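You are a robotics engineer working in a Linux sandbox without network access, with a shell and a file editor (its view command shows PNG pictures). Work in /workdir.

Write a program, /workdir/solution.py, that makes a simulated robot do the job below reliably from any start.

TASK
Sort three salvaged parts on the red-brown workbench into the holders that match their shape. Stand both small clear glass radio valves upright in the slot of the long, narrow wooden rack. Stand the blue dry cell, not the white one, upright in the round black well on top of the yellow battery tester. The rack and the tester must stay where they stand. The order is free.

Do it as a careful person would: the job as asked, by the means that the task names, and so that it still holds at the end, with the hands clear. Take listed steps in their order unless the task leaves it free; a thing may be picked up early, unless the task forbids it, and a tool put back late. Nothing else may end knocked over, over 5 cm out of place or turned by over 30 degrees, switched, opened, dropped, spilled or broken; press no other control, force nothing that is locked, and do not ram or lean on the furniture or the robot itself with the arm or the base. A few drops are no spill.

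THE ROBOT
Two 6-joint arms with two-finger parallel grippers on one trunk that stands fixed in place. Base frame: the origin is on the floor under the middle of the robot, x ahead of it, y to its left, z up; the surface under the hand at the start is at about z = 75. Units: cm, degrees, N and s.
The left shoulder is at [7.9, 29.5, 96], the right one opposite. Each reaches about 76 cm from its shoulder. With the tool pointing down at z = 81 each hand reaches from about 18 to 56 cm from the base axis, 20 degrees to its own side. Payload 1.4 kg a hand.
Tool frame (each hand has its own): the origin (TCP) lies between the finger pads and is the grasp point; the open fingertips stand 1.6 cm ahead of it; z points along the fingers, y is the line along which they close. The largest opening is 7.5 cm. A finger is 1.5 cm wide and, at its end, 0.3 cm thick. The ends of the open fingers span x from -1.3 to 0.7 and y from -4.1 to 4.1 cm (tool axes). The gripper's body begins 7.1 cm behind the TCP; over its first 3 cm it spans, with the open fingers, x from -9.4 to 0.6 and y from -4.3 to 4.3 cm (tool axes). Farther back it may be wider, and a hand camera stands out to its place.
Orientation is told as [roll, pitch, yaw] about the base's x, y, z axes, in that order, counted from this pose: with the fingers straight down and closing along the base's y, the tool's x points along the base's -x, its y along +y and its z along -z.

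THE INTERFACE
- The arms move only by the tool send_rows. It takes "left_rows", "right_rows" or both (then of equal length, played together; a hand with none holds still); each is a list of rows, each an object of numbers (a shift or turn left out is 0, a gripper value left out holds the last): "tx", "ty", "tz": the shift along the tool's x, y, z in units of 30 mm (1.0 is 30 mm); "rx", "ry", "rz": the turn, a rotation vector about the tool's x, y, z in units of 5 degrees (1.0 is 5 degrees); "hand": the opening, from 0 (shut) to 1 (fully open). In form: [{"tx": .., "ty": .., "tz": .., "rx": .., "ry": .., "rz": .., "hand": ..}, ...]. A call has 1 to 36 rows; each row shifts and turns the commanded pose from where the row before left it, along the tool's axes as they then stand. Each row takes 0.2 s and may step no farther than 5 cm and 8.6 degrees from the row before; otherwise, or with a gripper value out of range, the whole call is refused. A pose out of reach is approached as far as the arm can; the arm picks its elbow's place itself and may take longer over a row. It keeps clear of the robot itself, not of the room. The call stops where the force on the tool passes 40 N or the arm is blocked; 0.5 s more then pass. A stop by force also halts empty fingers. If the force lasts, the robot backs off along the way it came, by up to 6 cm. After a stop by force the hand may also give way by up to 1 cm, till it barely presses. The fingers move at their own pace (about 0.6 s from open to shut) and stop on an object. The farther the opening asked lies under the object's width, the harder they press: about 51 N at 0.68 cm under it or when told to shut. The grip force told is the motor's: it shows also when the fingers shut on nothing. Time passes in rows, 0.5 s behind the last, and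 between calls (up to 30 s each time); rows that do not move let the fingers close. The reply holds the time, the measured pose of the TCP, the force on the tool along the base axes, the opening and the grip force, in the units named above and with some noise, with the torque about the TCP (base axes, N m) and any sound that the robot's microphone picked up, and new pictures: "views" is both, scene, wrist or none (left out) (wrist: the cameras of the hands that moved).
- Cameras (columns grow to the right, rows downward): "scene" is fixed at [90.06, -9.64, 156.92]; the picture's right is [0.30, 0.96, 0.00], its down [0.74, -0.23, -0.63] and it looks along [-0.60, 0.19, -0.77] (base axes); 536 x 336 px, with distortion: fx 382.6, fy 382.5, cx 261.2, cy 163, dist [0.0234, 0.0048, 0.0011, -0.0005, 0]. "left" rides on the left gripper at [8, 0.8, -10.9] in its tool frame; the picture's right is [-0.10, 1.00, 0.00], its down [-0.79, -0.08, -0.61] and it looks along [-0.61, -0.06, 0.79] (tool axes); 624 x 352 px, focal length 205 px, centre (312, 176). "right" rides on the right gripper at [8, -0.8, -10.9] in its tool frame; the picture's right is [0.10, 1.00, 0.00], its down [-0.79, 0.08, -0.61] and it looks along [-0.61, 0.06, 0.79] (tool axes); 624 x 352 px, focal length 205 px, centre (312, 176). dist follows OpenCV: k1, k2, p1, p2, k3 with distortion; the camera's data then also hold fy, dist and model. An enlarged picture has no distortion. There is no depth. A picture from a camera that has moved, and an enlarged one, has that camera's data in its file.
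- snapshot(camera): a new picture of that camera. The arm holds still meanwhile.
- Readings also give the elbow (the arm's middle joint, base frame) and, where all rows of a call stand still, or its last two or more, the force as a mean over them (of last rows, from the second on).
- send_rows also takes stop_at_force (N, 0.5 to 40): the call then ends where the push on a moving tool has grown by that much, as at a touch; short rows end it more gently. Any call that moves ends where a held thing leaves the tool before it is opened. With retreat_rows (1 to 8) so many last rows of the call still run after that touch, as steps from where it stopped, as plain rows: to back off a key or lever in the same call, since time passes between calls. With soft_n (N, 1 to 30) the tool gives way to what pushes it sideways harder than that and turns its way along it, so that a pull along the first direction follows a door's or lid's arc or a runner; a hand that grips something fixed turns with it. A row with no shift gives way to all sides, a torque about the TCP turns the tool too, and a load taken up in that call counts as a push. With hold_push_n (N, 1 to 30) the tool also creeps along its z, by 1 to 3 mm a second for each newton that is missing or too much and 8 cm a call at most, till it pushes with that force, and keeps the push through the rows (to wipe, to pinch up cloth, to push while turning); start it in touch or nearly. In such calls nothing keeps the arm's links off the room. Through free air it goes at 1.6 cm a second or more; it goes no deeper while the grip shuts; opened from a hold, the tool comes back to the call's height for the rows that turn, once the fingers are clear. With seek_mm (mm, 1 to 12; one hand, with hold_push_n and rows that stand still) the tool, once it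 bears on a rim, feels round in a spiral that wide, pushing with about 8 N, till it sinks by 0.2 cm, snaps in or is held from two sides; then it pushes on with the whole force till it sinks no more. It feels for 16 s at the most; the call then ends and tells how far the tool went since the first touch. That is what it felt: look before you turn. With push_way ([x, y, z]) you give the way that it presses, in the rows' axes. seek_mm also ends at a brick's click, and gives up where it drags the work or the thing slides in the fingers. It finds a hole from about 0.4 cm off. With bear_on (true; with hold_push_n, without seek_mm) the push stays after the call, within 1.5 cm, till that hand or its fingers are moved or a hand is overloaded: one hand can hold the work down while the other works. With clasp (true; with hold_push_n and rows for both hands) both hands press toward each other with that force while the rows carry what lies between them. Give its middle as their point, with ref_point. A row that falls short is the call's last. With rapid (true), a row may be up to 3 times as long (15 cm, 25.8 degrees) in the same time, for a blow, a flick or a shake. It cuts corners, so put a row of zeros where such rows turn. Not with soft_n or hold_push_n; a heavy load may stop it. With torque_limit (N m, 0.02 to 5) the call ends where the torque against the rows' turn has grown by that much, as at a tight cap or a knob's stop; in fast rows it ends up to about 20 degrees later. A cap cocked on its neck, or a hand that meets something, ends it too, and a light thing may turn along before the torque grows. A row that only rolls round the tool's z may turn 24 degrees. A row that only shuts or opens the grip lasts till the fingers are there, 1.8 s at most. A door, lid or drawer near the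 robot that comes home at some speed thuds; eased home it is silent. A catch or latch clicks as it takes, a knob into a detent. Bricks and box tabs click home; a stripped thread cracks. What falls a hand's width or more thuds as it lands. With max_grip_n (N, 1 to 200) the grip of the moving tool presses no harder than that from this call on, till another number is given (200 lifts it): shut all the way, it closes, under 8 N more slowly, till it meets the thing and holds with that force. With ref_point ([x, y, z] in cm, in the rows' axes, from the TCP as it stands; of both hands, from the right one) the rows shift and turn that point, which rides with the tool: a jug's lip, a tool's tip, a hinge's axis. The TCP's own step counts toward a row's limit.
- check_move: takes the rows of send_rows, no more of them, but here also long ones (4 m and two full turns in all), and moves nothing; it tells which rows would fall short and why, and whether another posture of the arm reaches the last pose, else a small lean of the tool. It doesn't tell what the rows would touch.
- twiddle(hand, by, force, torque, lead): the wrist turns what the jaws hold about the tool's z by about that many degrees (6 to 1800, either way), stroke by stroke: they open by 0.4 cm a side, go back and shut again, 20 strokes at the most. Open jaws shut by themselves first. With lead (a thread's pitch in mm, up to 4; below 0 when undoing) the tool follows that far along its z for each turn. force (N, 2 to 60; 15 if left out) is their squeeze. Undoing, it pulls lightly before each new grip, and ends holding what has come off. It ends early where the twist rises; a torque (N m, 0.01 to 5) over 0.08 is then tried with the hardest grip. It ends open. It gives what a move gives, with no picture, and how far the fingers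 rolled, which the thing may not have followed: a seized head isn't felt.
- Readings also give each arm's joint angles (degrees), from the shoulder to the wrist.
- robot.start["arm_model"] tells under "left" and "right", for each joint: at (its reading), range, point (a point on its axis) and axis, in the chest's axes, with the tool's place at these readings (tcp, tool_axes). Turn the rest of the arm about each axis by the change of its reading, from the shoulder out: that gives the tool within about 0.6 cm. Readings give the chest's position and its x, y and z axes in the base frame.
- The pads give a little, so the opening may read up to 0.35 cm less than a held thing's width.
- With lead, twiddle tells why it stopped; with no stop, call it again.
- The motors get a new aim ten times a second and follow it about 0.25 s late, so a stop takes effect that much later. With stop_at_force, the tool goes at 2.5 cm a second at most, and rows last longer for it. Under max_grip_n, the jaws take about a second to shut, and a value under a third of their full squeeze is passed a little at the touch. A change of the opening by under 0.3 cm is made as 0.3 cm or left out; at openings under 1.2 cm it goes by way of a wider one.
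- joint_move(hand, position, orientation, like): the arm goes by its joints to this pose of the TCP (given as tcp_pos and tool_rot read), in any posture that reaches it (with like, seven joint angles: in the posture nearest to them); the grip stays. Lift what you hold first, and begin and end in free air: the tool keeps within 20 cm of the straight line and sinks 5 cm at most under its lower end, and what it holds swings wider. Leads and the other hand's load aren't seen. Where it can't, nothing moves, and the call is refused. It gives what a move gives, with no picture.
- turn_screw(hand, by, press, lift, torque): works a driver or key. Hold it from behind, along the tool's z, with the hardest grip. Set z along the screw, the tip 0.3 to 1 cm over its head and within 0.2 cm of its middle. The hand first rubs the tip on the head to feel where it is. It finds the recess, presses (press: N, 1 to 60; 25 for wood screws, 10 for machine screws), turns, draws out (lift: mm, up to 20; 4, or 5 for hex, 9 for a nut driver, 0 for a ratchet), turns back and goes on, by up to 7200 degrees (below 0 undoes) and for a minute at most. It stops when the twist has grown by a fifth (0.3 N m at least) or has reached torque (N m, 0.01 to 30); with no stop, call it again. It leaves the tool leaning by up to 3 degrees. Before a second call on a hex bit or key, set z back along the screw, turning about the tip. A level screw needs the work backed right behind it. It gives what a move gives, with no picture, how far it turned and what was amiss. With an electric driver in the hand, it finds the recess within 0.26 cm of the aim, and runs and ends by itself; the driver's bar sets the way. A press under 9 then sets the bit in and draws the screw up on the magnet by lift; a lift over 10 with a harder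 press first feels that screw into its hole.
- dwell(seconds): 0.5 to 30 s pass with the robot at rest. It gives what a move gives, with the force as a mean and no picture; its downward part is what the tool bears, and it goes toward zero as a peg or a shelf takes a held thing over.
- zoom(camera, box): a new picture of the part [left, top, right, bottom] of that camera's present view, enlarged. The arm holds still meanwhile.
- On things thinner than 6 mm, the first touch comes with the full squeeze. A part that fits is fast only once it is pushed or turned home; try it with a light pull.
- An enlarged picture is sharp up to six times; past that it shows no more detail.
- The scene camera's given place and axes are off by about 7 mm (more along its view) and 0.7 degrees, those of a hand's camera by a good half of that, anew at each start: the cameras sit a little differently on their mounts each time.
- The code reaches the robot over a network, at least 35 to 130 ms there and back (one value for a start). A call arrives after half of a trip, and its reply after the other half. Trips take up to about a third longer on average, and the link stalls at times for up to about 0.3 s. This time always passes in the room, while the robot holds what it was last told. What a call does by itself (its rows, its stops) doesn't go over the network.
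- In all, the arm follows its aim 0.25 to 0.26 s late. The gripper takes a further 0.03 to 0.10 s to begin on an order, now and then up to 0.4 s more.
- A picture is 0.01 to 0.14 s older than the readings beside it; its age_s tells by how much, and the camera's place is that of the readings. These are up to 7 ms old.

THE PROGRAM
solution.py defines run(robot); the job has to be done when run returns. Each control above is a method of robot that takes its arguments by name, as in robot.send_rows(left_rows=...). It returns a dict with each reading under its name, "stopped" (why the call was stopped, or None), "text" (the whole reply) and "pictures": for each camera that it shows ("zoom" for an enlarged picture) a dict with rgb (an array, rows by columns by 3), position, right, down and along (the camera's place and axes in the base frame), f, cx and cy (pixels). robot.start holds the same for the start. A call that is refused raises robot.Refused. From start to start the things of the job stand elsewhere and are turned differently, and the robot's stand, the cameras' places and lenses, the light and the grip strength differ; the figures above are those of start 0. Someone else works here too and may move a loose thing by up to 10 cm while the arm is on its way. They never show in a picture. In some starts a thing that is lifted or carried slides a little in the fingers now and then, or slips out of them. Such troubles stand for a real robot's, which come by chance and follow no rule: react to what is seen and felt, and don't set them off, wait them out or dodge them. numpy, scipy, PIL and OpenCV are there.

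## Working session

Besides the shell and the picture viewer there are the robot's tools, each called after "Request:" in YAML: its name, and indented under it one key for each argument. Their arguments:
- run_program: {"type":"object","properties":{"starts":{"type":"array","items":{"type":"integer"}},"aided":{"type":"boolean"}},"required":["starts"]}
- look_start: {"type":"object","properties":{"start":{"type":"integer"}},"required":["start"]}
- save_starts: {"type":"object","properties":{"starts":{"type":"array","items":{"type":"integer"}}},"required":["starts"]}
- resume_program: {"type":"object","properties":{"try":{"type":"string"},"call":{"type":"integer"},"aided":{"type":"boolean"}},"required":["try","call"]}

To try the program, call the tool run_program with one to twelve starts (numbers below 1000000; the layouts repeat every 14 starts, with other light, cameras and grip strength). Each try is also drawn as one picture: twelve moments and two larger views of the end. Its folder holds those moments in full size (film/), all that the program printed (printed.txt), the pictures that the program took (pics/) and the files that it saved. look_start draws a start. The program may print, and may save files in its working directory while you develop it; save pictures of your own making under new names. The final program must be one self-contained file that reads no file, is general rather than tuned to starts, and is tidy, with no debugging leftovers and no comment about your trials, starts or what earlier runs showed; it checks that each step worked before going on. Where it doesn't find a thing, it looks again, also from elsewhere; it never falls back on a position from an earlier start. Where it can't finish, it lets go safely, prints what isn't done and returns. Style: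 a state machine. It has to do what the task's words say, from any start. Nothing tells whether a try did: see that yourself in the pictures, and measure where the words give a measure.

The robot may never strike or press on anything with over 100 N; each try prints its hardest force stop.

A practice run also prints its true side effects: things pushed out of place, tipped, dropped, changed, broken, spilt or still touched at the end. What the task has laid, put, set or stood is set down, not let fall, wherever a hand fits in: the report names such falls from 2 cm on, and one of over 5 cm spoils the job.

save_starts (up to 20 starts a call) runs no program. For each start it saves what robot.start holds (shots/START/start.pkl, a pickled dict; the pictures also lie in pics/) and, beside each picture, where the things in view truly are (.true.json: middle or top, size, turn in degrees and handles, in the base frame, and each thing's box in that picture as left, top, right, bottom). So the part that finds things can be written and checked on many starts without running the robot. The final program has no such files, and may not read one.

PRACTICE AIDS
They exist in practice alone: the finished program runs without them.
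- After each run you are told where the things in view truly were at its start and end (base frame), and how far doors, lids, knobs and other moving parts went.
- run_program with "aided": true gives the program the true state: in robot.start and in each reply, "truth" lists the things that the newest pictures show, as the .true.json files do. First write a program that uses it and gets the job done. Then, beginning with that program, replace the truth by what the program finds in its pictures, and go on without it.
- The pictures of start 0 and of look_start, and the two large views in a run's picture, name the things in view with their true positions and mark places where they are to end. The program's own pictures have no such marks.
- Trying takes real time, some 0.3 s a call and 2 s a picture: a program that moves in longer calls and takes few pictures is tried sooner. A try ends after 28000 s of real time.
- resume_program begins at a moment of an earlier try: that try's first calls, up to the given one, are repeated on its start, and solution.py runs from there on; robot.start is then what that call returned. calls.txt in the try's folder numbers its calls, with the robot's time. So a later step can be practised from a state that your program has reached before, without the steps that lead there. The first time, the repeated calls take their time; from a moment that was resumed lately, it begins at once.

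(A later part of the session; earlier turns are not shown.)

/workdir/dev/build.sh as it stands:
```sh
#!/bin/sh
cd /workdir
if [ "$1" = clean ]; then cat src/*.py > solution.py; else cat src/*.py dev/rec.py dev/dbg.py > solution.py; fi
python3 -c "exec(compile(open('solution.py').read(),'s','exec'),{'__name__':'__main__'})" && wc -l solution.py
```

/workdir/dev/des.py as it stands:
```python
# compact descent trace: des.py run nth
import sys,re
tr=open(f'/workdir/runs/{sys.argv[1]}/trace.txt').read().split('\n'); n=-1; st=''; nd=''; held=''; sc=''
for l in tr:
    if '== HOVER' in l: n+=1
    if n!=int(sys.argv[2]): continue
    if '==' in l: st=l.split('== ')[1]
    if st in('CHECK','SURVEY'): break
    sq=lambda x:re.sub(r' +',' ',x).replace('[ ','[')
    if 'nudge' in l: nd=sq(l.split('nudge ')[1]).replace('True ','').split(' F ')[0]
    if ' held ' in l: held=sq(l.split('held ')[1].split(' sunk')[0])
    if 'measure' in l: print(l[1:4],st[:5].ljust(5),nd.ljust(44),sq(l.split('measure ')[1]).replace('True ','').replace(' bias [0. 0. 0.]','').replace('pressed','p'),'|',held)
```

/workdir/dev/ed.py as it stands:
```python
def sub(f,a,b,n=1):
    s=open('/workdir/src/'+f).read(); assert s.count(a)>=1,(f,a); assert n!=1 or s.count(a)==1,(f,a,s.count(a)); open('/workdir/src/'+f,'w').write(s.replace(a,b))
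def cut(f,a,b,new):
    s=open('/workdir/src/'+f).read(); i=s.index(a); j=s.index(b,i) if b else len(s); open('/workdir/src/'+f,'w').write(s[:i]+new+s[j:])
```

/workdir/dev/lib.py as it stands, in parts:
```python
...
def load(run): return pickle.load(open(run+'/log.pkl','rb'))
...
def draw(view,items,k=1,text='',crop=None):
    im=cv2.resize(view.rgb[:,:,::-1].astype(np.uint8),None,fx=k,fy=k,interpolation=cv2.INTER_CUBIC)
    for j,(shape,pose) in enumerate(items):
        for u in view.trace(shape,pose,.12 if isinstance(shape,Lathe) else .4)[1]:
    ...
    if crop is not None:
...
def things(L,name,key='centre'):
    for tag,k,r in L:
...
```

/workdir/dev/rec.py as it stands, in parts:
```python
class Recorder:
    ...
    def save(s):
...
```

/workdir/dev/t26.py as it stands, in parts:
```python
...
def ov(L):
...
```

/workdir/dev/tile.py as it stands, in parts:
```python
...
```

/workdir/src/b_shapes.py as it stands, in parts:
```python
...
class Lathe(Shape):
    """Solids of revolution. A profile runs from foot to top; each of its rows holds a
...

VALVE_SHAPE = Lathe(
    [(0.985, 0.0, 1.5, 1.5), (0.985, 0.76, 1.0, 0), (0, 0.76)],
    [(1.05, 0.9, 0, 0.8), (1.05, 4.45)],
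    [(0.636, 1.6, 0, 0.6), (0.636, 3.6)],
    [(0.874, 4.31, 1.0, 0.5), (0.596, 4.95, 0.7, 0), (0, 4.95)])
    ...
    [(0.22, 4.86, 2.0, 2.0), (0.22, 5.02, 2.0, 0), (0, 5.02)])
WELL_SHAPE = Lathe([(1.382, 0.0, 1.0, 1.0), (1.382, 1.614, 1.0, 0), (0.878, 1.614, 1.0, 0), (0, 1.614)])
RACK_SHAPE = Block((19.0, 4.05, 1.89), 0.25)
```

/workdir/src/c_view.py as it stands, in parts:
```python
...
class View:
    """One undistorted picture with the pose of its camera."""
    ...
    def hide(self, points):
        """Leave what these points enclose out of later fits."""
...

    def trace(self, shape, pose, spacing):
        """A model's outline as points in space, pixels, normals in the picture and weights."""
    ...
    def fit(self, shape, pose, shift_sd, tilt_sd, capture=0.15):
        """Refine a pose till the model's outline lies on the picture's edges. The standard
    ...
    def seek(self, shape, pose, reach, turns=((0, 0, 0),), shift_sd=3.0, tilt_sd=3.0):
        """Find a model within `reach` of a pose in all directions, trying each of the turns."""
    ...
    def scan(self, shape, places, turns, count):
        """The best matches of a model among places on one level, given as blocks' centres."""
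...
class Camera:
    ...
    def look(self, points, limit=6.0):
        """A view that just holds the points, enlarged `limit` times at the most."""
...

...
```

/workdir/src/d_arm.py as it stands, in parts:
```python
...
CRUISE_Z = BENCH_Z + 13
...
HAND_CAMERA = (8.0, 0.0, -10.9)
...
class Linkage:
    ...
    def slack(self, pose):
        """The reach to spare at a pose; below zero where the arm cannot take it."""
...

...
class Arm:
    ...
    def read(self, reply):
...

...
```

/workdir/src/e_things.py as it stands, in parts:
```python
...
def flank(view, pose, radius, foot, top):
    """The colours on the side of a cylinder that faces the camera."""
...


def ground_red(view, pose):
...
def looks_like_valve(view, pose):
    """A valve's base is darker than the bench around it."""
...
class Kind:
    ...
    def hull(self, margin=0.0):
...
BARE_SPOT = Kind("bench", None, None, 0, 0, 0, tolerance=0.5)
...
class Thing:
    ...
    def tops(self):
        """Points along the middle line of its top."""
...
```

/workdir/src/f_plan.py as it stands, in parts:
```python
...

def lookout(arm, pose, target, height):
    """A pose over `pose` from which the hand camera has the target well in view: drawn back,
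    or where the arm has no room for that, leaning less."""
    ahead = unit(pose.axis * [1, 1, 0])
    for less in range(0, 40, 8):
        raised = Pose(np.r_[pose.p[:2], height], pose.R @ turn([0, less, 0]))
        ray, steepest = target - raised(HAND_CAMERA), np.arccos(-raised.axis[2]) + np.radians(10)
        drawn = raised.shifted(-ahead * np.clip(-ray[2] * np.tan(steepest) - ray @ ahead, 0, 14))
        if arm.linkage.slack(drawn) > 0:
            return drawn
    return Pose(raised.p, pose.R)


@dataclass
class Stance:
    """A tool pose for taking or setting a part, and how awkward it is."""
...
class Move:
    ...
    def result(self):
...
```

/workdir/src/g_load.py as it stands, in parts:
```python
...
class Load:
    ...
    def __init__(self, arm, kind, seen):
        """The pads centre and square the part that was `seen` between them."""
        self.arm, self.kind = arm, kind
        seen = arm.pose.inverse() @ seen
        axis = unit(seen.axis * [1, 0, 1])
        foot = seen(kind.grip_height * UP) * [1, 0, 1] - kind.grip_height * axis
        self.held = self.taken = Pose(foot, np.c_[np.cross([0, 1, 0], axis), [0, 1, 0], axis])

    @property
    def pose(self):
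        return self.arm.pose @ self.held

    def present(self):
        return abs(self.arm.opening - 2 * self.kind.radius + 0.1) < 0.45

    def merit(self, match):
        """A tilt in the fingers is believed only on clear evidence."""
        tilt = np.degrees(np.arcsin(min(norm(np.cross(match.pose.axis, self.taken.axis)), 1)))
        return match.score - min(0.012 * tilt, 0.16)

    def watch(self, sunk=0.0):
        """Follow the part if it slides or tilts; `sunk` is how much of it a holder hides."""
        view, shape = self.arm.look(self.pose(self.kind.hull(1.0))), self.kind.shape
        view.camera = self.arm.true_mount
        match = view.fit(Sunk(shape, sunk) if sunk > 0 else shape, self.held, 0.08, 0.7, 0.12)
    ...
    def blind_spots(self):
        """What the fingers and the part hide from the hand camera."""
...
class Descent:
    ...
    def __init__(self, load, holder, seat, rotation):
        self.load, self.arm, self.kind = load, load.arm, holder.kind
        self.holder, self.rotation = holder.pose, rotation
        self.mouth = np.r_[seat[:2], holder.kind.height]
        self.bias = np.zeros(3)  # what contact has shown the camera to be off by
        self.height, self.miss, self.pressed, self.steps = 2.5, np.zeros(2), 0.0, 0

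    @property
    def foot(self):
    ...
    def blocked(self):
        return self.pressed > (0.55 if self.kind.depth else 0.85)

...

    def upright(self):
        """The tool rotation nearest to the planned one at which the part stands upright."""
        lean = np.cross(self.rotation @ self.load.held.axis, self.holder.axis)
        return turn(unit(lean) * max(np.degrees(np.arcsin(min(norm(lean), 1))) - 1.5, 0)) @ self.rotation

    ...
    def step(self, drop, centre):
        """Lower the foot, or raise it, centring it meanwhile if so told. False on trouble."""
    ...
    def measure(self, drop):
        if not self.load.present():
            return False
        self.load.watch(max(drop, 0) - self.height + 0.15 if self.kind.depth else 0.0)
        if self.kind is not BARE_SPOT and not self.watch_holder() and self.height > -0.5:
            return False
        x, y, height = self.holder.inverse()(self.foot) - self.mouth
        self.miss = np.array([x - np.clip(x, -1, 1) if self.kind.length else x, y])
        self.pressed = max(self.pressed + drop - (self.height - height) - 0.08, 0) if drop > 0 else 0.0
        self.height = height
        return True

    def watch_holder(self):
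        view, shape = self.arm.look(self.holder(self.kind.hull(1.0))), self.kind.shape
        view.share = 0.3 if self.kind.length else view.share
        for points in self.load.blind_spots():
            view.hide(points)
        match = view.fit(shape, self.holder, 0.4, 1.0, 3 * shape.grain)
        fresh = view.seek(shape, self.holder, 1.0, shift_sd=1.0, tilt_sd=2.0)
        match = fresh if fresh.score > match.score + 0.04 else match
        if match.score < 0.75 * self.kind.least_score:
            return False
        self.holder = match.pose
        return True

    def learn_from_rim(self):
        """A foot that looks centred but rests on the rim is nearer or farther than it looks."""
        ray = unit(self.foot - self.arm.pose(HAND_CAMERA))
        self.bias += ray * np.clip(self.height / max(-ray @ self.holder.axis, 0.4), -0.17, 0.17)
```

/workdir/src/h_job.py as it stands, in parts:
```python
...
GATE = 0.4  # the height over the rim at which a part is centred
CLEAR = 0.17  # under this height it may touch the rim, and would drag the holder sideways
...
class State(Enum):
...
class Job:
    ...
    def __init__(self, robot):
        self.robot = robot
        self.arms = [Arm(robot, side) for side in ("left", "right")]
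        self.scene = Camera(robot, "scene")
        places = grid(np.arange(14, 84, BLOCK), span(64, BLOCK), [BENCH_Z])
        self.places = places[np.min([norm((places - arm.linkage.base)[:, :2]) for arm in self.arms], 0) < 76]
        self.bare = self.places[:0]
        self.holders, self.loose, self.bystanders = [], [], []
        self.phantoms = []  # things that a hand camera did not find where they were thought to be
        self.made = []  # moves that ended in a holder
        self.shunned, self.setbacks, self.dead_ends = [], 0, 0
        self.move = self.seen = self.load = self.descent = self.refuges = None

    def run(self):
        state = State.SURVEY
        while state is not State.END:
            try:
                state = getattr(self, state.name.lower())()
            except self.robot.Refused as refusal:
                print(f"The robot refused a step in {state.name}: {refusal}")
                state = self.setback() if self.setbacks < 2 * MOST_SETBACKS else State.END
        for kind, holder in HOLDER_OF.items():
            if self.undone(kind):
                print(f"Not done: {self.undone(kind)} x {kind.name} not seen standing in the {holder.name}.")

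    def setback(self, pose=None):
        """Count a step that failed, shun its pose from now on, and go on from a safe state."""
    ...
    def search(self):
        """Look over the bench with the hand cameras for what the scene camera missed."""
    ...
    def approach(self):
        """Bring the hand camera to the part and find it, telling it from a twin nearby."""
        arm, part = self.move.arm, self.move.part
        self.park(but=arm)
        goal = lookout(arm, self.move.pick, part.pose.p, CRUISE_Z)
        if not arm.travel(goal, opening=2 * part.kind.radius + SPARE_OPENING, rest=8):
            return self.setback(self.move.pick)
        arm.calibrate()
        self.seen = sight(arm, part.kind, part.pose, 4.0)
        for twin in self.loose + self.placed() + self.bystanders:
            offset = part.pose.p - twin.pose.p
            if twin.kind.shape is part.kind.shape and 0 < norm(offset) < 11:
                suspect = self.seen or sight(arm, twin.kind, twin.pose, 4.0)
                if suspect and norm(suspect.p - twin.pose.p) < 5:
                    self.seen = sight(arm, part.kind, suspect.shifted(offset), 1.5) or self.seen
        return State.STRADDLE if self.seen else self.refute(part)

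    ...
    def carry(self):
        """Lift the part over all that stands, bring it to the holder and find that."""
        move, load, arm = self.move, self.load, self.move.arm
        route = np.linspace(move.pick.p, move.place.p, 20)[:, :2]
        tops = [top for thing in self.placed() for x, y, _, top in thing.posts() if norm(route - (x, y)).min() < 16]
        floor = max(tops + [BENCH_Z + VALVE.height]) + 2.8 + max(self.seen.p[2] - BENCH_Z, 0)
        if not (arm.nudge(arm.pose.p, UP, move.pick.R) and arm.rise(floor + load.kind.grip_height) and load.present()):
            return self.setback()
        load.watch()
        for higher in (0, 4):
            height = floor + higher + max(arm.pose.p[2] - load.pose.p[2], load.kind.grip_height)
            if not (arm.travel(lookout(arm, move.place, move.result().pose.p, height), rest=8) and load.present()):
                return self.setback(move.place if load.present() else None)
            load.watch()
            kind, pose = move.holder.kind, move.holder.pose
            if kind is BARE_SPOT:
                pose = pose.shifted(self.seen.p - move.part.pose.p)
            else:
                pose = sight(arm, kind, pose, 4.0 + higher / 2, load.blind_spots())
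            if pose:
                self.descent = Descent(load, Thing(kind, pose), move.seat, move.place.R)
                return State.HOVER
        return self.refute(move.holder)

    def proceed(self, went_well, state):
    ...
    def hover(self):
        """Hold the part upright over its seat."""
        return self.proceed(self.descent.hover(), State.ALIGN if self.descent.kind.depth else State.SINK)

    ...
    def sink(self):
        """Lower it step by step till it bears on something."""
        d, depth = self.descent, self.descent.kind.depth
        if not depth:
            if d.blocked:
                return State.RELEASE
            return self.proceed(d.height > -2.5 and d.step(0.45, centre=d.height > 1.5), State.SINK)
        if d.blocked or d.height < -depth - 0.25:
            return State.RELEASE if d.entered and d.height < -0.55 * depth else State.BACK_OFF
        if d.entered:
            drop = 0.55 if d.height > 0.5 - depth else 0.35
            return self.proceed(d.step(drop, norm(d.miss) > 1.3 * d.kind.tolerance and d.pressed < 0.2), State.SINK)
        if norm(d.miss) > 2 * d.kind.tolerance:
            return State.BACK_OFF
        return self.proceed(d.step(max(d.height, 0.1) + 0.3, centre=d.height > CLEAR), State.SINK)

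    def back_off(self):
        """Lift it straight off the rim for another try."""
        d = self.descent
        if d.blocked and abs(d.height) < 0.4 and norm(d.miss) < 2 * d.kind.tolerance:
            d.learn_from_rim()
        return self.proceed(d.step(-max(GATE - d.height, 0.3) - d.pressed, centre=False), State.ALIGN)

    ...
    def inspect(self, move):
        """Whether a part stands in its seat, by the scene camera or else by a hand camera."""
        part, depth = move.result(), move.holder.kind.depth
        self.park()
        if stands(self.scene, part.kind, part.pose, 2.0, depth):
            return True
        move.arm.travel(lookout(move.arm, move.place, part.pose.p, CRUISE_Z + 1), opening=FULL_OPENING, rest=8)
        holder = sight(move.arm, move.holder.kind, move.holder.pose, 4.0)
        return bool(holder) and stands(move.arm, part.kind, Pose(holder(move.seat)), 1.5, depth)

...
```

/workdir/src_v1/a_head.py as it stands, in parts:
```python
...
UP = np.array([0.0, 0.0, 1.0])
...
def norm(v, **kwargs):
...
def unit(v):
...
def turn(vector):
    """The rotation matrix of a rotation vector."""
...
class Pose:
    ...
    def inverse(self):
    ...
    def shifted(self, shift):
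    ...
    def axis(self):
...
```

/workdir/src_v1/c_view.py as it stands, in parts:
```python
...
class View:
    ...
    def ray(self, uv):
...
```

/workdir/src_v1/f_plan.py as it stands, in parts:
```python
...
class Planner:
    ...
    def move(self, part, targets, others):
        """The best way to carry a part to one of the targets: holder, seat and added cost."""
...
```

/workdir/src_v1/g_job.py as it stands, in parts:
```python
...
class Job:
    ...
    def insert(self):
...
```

```bash
cd /workdir/dev; grep -E "^\[ (44|47|50|53|56|68) .*rack" ../runs/016_start30/trace.txt | cut -c1-120; cat > t34.py <<'E'
from t26 import *
L=load('/workdir/runs/016_start38'); v=ov(L); ims=[]
for n in('preamp valve','output valve'):
    t=things(L,n)[0]; m=v.seek(VALVE_SHAPE,Pose(foot(t)),2.5,shift_sd=[1,1,.4],tilt_sd=1.)
    print(n,m.score,m.pose.p,looks_like_valve(v,m.pose),np.median(flank(v,m.pose,1.0,.2,.6)[0]),ground_red(v,m.pose))
    ims.append(draw(v,[],2,'',(m.pose.p+2.5*UP,420,236)))
st=v.scan(VALVE_SHAPE,places,[np.eye(3)],12)
for s in st[:6]:
    f=v.fit(VALVE_SHAPE,s.pose,[1,1,.4],[.7,.7,4],.15); print(s.pose.p,round(s.score,2),round(f.score,2),looks_like_valve(v,f.pose))
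ims.append(cv2.resize(v.rgb[:,:,::-1].astype(np.uint8),(420,236),interpolation=cv2.INTER_AREA))
L=load('/workdir/runs/016_start30'); F=pickle.load(open('/workdir/runs/016_start30/fits.pkl','rb'))
for i in(50,53,68):
    v=View(L[i][2]['pictures']['zoom']); fs=[f for f in F if f[0]==i]; v.camera=Pose(fs[0][6],fs[0][7])
    ims.append(cv2.resize(draw(v,[(RACK_SHAPE,Pose(f[4],f[5])) for f in fs],1,str(i)),(420,236),interpolation=cv2.INTER_AREA))
save(ims,3)
E
python3 t34.py && echo ok
```

```text
[ 44    59]        fit rack 0.77 [55.41  0.32 74.87] d [ 0.02 -0.02  0.09] tilt 0.23
[ 44    59]        seek rack 0.88 [55.16  0.1  74.88] d [-0.23 -0.25  0.1 ] tilt 0.26
[ 47    61]        fit rack 0.82 [55.16  0.11 74.85] d [-0.01  0.01 -0.02] tilt 0.26
[ 47    61]        seek rack 0.89 [54.68 -0.31 74.86] d [-0.48 -0.41 -0.02] tilt 0.28
[ 50    62]        fit rack 0.88 [54.71 -0.35 74.81] d [ 0.03 -0.03 -0.05] tilt 0.35
[ 50    62]        seek rack 0.88 [54.54 -0.5  74.8 ] d [-0.14 -0.19 -0.06] tilt 0.43
[ 53    64]        fit rack 0.81 [54.71 -0.34 74.82] d [-0.    0.    0.01] tilt 0.37
[ 53    64]        seek rack 0.88 [54.07 -0.91 74.82] d [-0.63 -0.56  0.02] tilt 0.35
[ 56    66]        fit rack 0.89 [54.08 -0.91 74.88] d [ 0.   -0.    0.05] tilt 0.37
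[ 56    66]        seek rack 0.89 [53.51 -1.41 74.88] d [-0.56 -0.5   0.06] tilt 0.37
[ 68    73]        fit rack 0.84 [54.15 -0.99 74.84] d [ 0.   -0.   -0.04] tilt 0.28
[ 68    73]        seek rack 0.91 [53.54 -1.54 74.85] d [-0.62 -0.55 -0.04] tilt 0.32
preamp valve 0.18121814314387938 [55.24 22.71 76.75] False 104.76465 101.0
output valve 0.07602624885591325 [52.6  6.7 71.6] False 252.17383 253.90625
[38.   -4.45 75.  ] 0.39 0.21 True
[ 73.25 -30.05  75.  ] 0.39 0.31 False
[ 48.35 -31.7   75.  ] 0.35 0.33 False
[ 71.05 -55.1   75.  ] 0.34 0.27 True
[ 82.   -43.25  75.  ] 0.31 0.31 True
[ 53.1  -23.55  75.  ] 0.31 0.24 False
ok
```

View /workdir/dev/v.png

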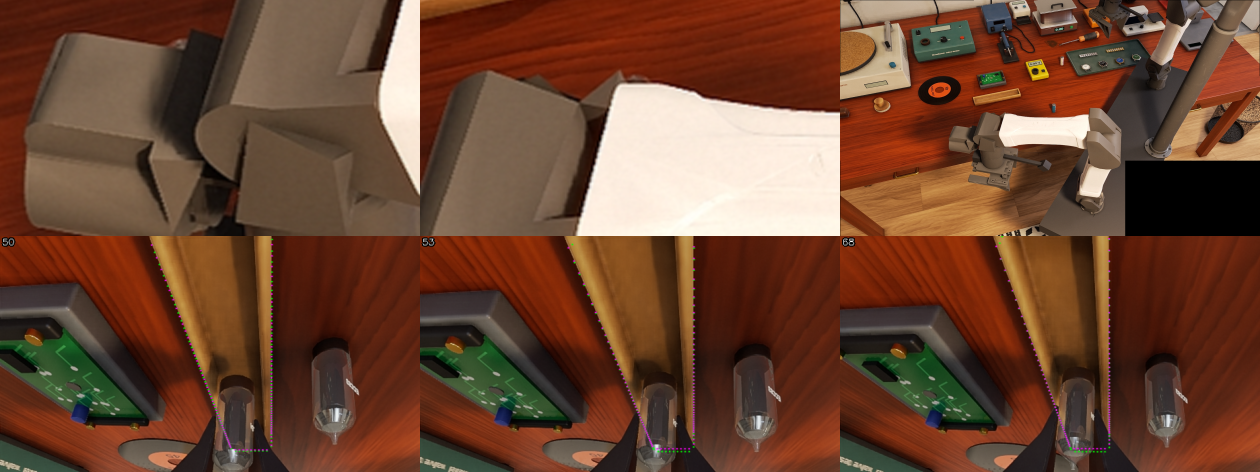

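```bash
cd /workdir; python3 - <<'E'
import sys; sys.path.insert(0,'/workdir/dev')
from ed import *
cut('f_plan.py','def lookout(','@dataclass\nclass Stance','''def lookout(arm, pose, thing, height):
    """A pose over `pose` from which the hand camera has all of a thing in view: drawn back,
    or where the arm has no room for that, leaning less."""
    ahead, feet = unit(pose.axis * [1, 1, 0]), thing.tops() - thing.kind.height * UP
    for less in range(0, 40, 8):
        raised = Pose(np.r_[pose.p[:2], height], pose.R @ turn([0, less, 0]))
        rays, steepest = feet - raised(HAND_CAMERA), np.arccos(-raised.axis[2]) + np.radians(10)
        drawn = raised.shifted(-ahead * np.clip(max(-rays[:, 2] * np.tan(steepest) - rays @ ahead), 0, 18))
        if arm.linkage.slack(drawn) > 0:
            return drawn
    return Pose(raised.p, pose.R)


''')
J='h_job.py'
sub(J,'lookout(arm, self.move.pick, part.pose.p, CRUISE_Z)','lookout(arm, self.move.pick, part, CRUISE_Z)')
sub(J,'lookout(arm, move.place, move.result().pose.p, height)','lookout(arm, move.place, move.holder, height)')
sub(J,'lookout(move.arm, move.place, part.pose.p, CRUISE_Z + 1)','lookout(move.arm, move.place, move.holder, CRUISE_Z + 1)')
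sub(J,'-max(GATE - d.height, 0.3) - d.pressed','-max(GATE - d.height, 0.3) - 1.3 * d.pressed')
cut('g_load.py','    def watch_holder','    def learn_from_rim','''    def watch_holder(self):
        """Renew the holder's pose. A long one may show no end, so it is not let jump lengthwise."""
        view, shape = self.arm.look(self.holder(self.kind.hull(1.0))), self.kind.shape
        for points in self.load.blind_spots():
            view.hide(points)
        fresh = view.seek(shape, self.holder, 1.0, shift_sd=1.0, tilt_sd=2.0).pose
        if self.kind.length:
            view.share = 0.3
            fresh = fresh.shifted(fresh.R[:, 0] * fresh.inverse()(self.holder.p)[0])
        match, fresh = (view.fit(shape, pose, 0.4, 1.0, 3 * shape.grain) for pose in (self.holder, fresh))
        match = fresh if fresh.score > match.score + 0.04 else match
        if match.score < 0.75 * self.kind.least_score:
            return False
        self.holder = match.pose
        return True

''')
sub('g_load.py','''        fresh = view.seek(shape, self.holder, 1.0, shift_sd=1.0, tilt_sd=2.0).pose
        if self.kind.length:
            view.share = 0.3
''','''        view.share = 0.3 if self.kind.length else view.share
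        fresh = view.seek(shape, self.holder, 1.0, shift_sd=1.0, tilt_sd=2.0).pose
        if self.kind.length:
''')
E
dev/build.sh; python3 dev/des.py 016_start35 2 | cut -c1-150 | head -24; grep -E "^\[(20[3-9]|21[0-2]) .*(cell|valve)" runs/016_start35/trace.txt | cut -c1-110
```

```text
1400 solution.py
159 HOVER                                              h 2.89 miss [0.5 -0.2] p 0.00 | [1.85 -0. 3.74] dtilt 0.45
162 ALIGN [-0.46 0.19 -1.02] got [-0.43 0.07 -1.06]    h 1.91 miss [0.09 -0.19] p 0 | [1.85 -0.01 3.73] dtilt 0.50
165 ALIGN [-0.05 0.18 -1. ] got [-0.12 0.04 -0.94]     h 1.00 miss [-0.06 -0.15] p 0.00 | [1.88 -0.02 3.72] dtilt 0.66
168 ALIGN [0.08 0.14 -0.6 ] got [0.09 0.14 -0.67]      h 0.37 miss [0.09 0.03] p 0 | [1.85 -0.01 3.74] dtilt 0.53
171 ALIGN [-0.09 -0.03 -0. ] got [-0.12 -0.05 -0.19]   h 0.23 miss [0. 0.01] p 0.00 | [1.85 -0.01 3.75] dtilt 0.52
174 SINK  [0.02 -0.02 -0.53] got [0.17 0.01 -0.13]     h 0.15 miss [0.16 0.04] p 0.37 | [1.85 -0.01 3.74] dtilt 0.60
177 SINK  [0.01 -0.01 -0.45] got [0.01 -0.04 -0.06]    h 0.15 miss [0.16 0.04] p 0.74 | [1.86 -0.02 3.74] dtilt 0.61
180 BACK_ [-0.03 0.01 1.04] got [-0.26 -0.02 0.12]     h 0.08 miss [0.02 -0.01] p 0.00 bias [0.13 0.03 -0.1 ] | [1.85 -0.02 3.74] dtilt 0.57
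183 SINK  [0.01 -0.01 -0.4 ] got [0.02 -0.03 -0.16]    h -0.05 miss [0.06 -0. ] p 0.19 bias [0.13 0.03 -0.1 ] | [1.86 -0.02 3.74] dtilt 0.64
186 SINK  [0.01 -0.01 -0.4 ] got [0.01 0. -0.25]       h -0.27 miss [0.08 0.01] p 0.30 bias [0.13 0.03 -0.1 ] | [1.86 -0.02 3.73] dtilt 0.71
189 SINK  [0.02 -0.01 -0.55] got [0.04 -0.01 -0.45]    h -0.70 miss [0.11 0.01] p 0.33 bias [0.13 0.03 -0.1 ] | [1.86 -0.02 3.75] dtilt 0.83
192 SINK  [0.02 -0.01 -0.55] got [-0.05 -0.05 -0.67]   h -1.33 miss [0.07 -0. ] p 0.17 bias [0.13 0.03 -0.1 ] | [1.85 -0.02 3.76] dtilt 0.91
195 SINK  [0.01 -0.01 -0.35] got [0.02 0.01 -0.21]     h -1.52 miss [0.15 0.02] p 0.25 bias [0.13 0.03 -0.1 ] | [1.83 -0.02 3.78] dtilt 0.96
198 SINK  [0.01 -0.01 -0.35] got [0.1 0. -0.05]        h -1.54 miss [0.29 0.06] p 0.50 bias [0.13 0.03 -0.1 ] | [1.8 -0.01 3.82] dtilt 1.41
201 SINK  [0.01 -0.01 -0.35] got [0.34 0.06 -0.06]     h -1.58 miss [0.68 0.17] p 0.74 bias [0.13 0.03 -0.1 ] | [1.76 0. 3.84] dtilt 2.38
204 BACK_ [-0.08 0.05 2.71] got [-0.47 -0.15 1.61]     h -0.05 miss [0.32 0.1 ] p 0.00 bias [0.13 0.03 -0.1 ] | [1.76 0.04 3.89] dtilt 3.21
207 BACK_ [-0.01 0.01 0.45] got [-0.17 -0.08 0.47]     h 0.41 miss [0.16 0.09] p 0.00 bias [0.13 0.03 -0.1 ] | [1.76 0.06 3.91] dtilt 3.83
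210 ALIGN [-0.16 -0.09 -0. ] got [-0.42 -0.08 -0.18]   h 0.32 miss [-0.79 -0.22] p 0.00 bias [0.13 0.03 -0.1 ] | [2.2 -0.02 3.5 ] dtilt 6.67
213 ALIGN [0.79 0.23 0.02] got [0.86 0.26 0.32]        h 0.61 miss [0.06 0.08] p 0.00 bias [0.13 0.03 -0.1 ] | [2.21 -0.02 3.49] dtilt 6.75
216 ALIGN [-0.06 -0.08 -0. ] got [-0.02 -0.09 -0.03]   h 0.61 miss [0.06 0.03] p 0.00 bias [0.13 0.03 -0.1 ] | [2.21 -0.02 3.49] dtilt 6.85
219 SINK  [-0.03 -0.05 -0.91] got [-0.27 -0.14 -1.26]  h -0.50 miss [-0.21 -0.09] p 0 bias [0.13 0.03 -0.1 ] | [2.22 -0.02 3.49] dtilt 6.93
222 SINK  [0.23 0.07 -0.54] got [0.05 0.04 -0.73]      h -1.18 miss [-0.17 -0.05] p 0 bias [0.13 0.03 -0.1 ] | [2.21 -0.02 3.49] dtilt 6.95
225 SINK  [0.18 0.04 -0.35] got [0.09 -0.01 -0.39]     h -1.55 miss [-0.05 -0. ] p 0 bias [0.13 0.03 -0.1 ] | [2.2 -0.01 3.51] dtilt 7.01
228 SINK  [0.01 -0.01 -0.35] got [0.18 0.01 -0.05]     h -1.56 miss [0.17 0.07] p 0.26 bias [0.13 0.03 -0.1 ] | [2.18 -0.01 3.53] dtilt 7.07
[203   206]        fit cell 0.63 [1.76 0.04 3.89] d [-0.    0.04  0.05] tilt 149.88
[206   208]        fit cell 0.67 [1.76 0.06 3.91] d [0.   0.03 0.03] tilt 149.29
[209   209]        fit cell 0.61 [1.76 0.07 3.93] d [0.   0.01 0.02] tilt 148.88
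[209   209]        seek cell 0.70 [ 2.2  -0.02  3.5 ] d [ 0.44 -0.08 -0.41] tilt 146.41
[209   209]        seek cell 0.71 [ 2.2  -0.02  3.54] d [ 0.43 -0.08 -0.38] tilt 145.72
[212   211]        fit cell 0.68 [ 2.21 -0.02  3.49] d [ 0.01 -0.   -0.01] tilt 146.33
[212   211]        seek cell 0.68 [ 2.3  -0.04  3.39] d [ 0.1  -0.02 -0.11] tilt 145.94
[212   211]        seek cell 0.67 [ 2.3  -0.04  3.44] d [ 0.1  -0.02 -0.05] tilt 144.74
```

```bash
cd /workdir; cat > dev/t35.py <<'E'
# estimate minus truth, foot relative to holder, while the foot is visible
from lib import *
R={'cell':[], 'valve':[]}
for run in [r for a in sys.argv[1:] for r in sorted(glob.glob('/workdir/runs/'+a))]:
    L=load(run); F=pickle.load(open(run+'/fits.pkl','rb')); tr=open(run+'/trace.txt').read().split('\n'); cur=[]; held=None
    for l in tr+['[  0 0] == CHECK']:
        if '== CHECK' in l and cur:
            c=np.mean(cur,0); R[kind].append(c); cur=[]
        m=re.search(r'^\[ *(\d+) .* measure True h (\S+) miss \[(.*?)\] pressed \S+ bias \[(.*?)\]',l)
        if not m: continue
        i=int(m.group(1)); h=float(m.group(2)); miss=np.array(m.group(3).split(),float); bias=np.array(m.group(4).split(),float)
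        fs=[f for f in F if f[0]==i]
        if not fs or not .15<h<1.3 or norm(bias)>0 or fs[0][2] not in('well','rack'): continue
        f=max(fs,key=lambda f:f[3]); kind='cell' if f[2]=='well' else 'valve'
        T=L[i][2].get('truth',[])+L[i-1][2].get('truth',[])
        hol=[t for t in T if t['name']==('battery tester well' if kind=='cell' else 'valve rack') and 'top' in t]
        ps=[t for t in T if t['name'] in(('dry cell',) if kind=='cell' else('preamp valve','output valve')) and t['foot_top_z'][0]>76.5]
        if not hol or not ps: continue
        p=ps[0]; ray=(f[4]-f[6])@f[5]; rad=unit(ray[:2]); lean=np.degrees(np.arctan2(norm(ray[:2]),-ray[2]-1.6))
        d=(np.array(p['centre'])-hol[0]['top']); 
        # centre of the part by estimate: needs its axis
        g=max([x for x in F if x[0]==i-1],key=lambda x:x[3]); Rp=f[7]@g[7].T@g[5]
        est=np.r_[miss,h]+f[5].T@Rp[:,2]*(2.45 if kind=='cell' else 2.75)
        tru=(turn(-np.degrees(np.arctan2(f[5][1,0],f[5][0,0]))*UP)@d)-[0,0,1.6 if kind=='cell' else 1.3]
        e=est-tru
        if kind=='cell': cur.append([lean,e[:2]@rad,e[0]*-rad[1]+e[1]*rad[0],e[2]])
        else: cur.append([lean,e[1]*np.sign(rad[1]),abs(rad[1]),e[2]])
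for k,v in R.items():
    v=np.array(v); print(k,len(v),'mean',v.mean(0),'sd',v.std(0))
print(np.array(sorted(np.array(R['cell']).tolist())).T)
E
python3 dev/t35.py '015_*' '016_*'
```

```text
cell 18 mean [53.08 -0.08  0.    0.09] sd [6.81 0.11 0.03 0.04]
valve 35 mean [60.81 -0.14  0.75  0.1 ] sd [7.55 0.12 0.33 0.05]
[[45.26 47.05 48.05 48.37 48.62 48.83 50.28 50.92 51.15 51.25 51.6  51.64 52.01 52.08 58.24 61.21 69.04 69.77]
 [-0.08 -0.16 -0.07 -0.1  -0.1  -0.16  0.02 -0.03 -0.14 -0.12 -0.12 -0.11 -0.2  -0.19 -0.17  0.28  0.04 -0.08]
 [ 0.01 -0.07  0.03  0.    0.02 -0.01  0.01 -0.03 -0.04  0.02  0.01 -0.01  0.03 -0.04 -0.01  0.01  0.04  0.05]
 [ 0.1   0.16  0.11  0.08  0.1   0.15  0.11  0.09  0.11  0.07  0.08  0.09  0.12  0.11  0.1   0.05  0.03  0.01]]
```

```bash
cd /workdir; python3 - <<'E'
import sys; sys.path.insert(0,'/workdir/dev')
from ed import *
cut('b_shapes.py','VALVE_SHAPE =','WELL_SHAPE =','''VALVE_SHAPE = Lathe(  # base, glass, plate and getter
    [(0.997, 0.0, 1.5, 1.5), (0.997, 0.77, 1.0, 0), (0, 0.77)],
    [(1.063, 0.91, 0, 0.8), (1.063, 4.5)],
    [(0.644, 1.62, 0, 0.6), (0.644, 3.64)],
    [(0.885, 4.36, 1.0, 0.5), (0.603, 5.01, 0.7, 0), (0, 5.01)])
CELL_SHAPE = Lathe(  # can, top and nub
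    [(0.707, 0.1, 1.5, 1.0), (0.707, 4.84, 1.0, 0), (0.626, 4.91)],
    [(0.626, 4.91, 1.0, 0), (0, 4.91)],
    [(0.222, 4.91, 2.0, 2.0), (0.222, 5.07, 2.0, 0), (0, 5.07)])
''')
G='g_load.py'
cut(G,'    @property\n    def entered','    def upright','''    @property
    def seated(self):
        """Whether it bears on the floor; the nearer that looks, the less push is asked as proof."""
        if not self.kind.depth:
            return self.blocked
        over = self.height + self.kind.depth
        return self.entered and over < 0.7 and self.pressed >= np.interp(over, (-0.3, 0.1, 0.5), (0, 0.2, 0.55))

''')
sub(G,'''self.pressed, self.steps = 2.5, np.zeros(2), 0.0, 0
''','''self.pressed = 2.5, np.zeros(2), 0.0
        self.entered, self.steps = False, 0
''')
sub(G,'''        self.height = height
''','''        self.height, self.entered = height, height < -0.15 and (self.entered or norm(self.miss) < 0.6)
''')
cut('h_job.py','        d, depth = self.descent, self.descent.kind.depth','    def back_off','''        d = self.descent
        if d.seated:
            return State.RELEASE
        if d.kind is BARE_SPOT:
            return self.proceed(d.height > -2.5 and d.step(0.45, centre=d.height > 1.5), State.SINK)
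        if d.blocked or not d.entered and norm(d.miss) > 2 * d.kind.tolerance:
            return State.BACK_OFF
        if d.entered:
            drop = 0.55 if d.height + d.kind.depth > 0.5 else 0.35
            centre = norm(d.miss) > 1.3 * d.kind.tolerance and d.pressed < 0.2
        else:
            drop, centre = max(d.height, 0.1) + 0.3, d.height > CLEAR
        return self.proceed(d.step(drop, centre), State.SINK)

''')
sub('h_job.py','State.ALIGN if self.descent.kind.depth else State.SINK','State.SINK if self.descent.kind is BARE_SPOT else State.ALIGN')
sub(G,'0.55 if self.kind.depth else 0.85','0.85 if self.kind is BARE_SPOT else 0.55')
sub(G,'        if not self.kind.depth:\n','        if self.kind is BARE_SPOT:\n')
sub(G,'max(drop, 0) - self.height + 0.15 if self.kind.depth else 0.0','0.0 if self.kind is BARE_SPOT else max(drop, 0) - self.height + 0.15')
E
dev/build.sh
```

```text
1405 solution.py
```

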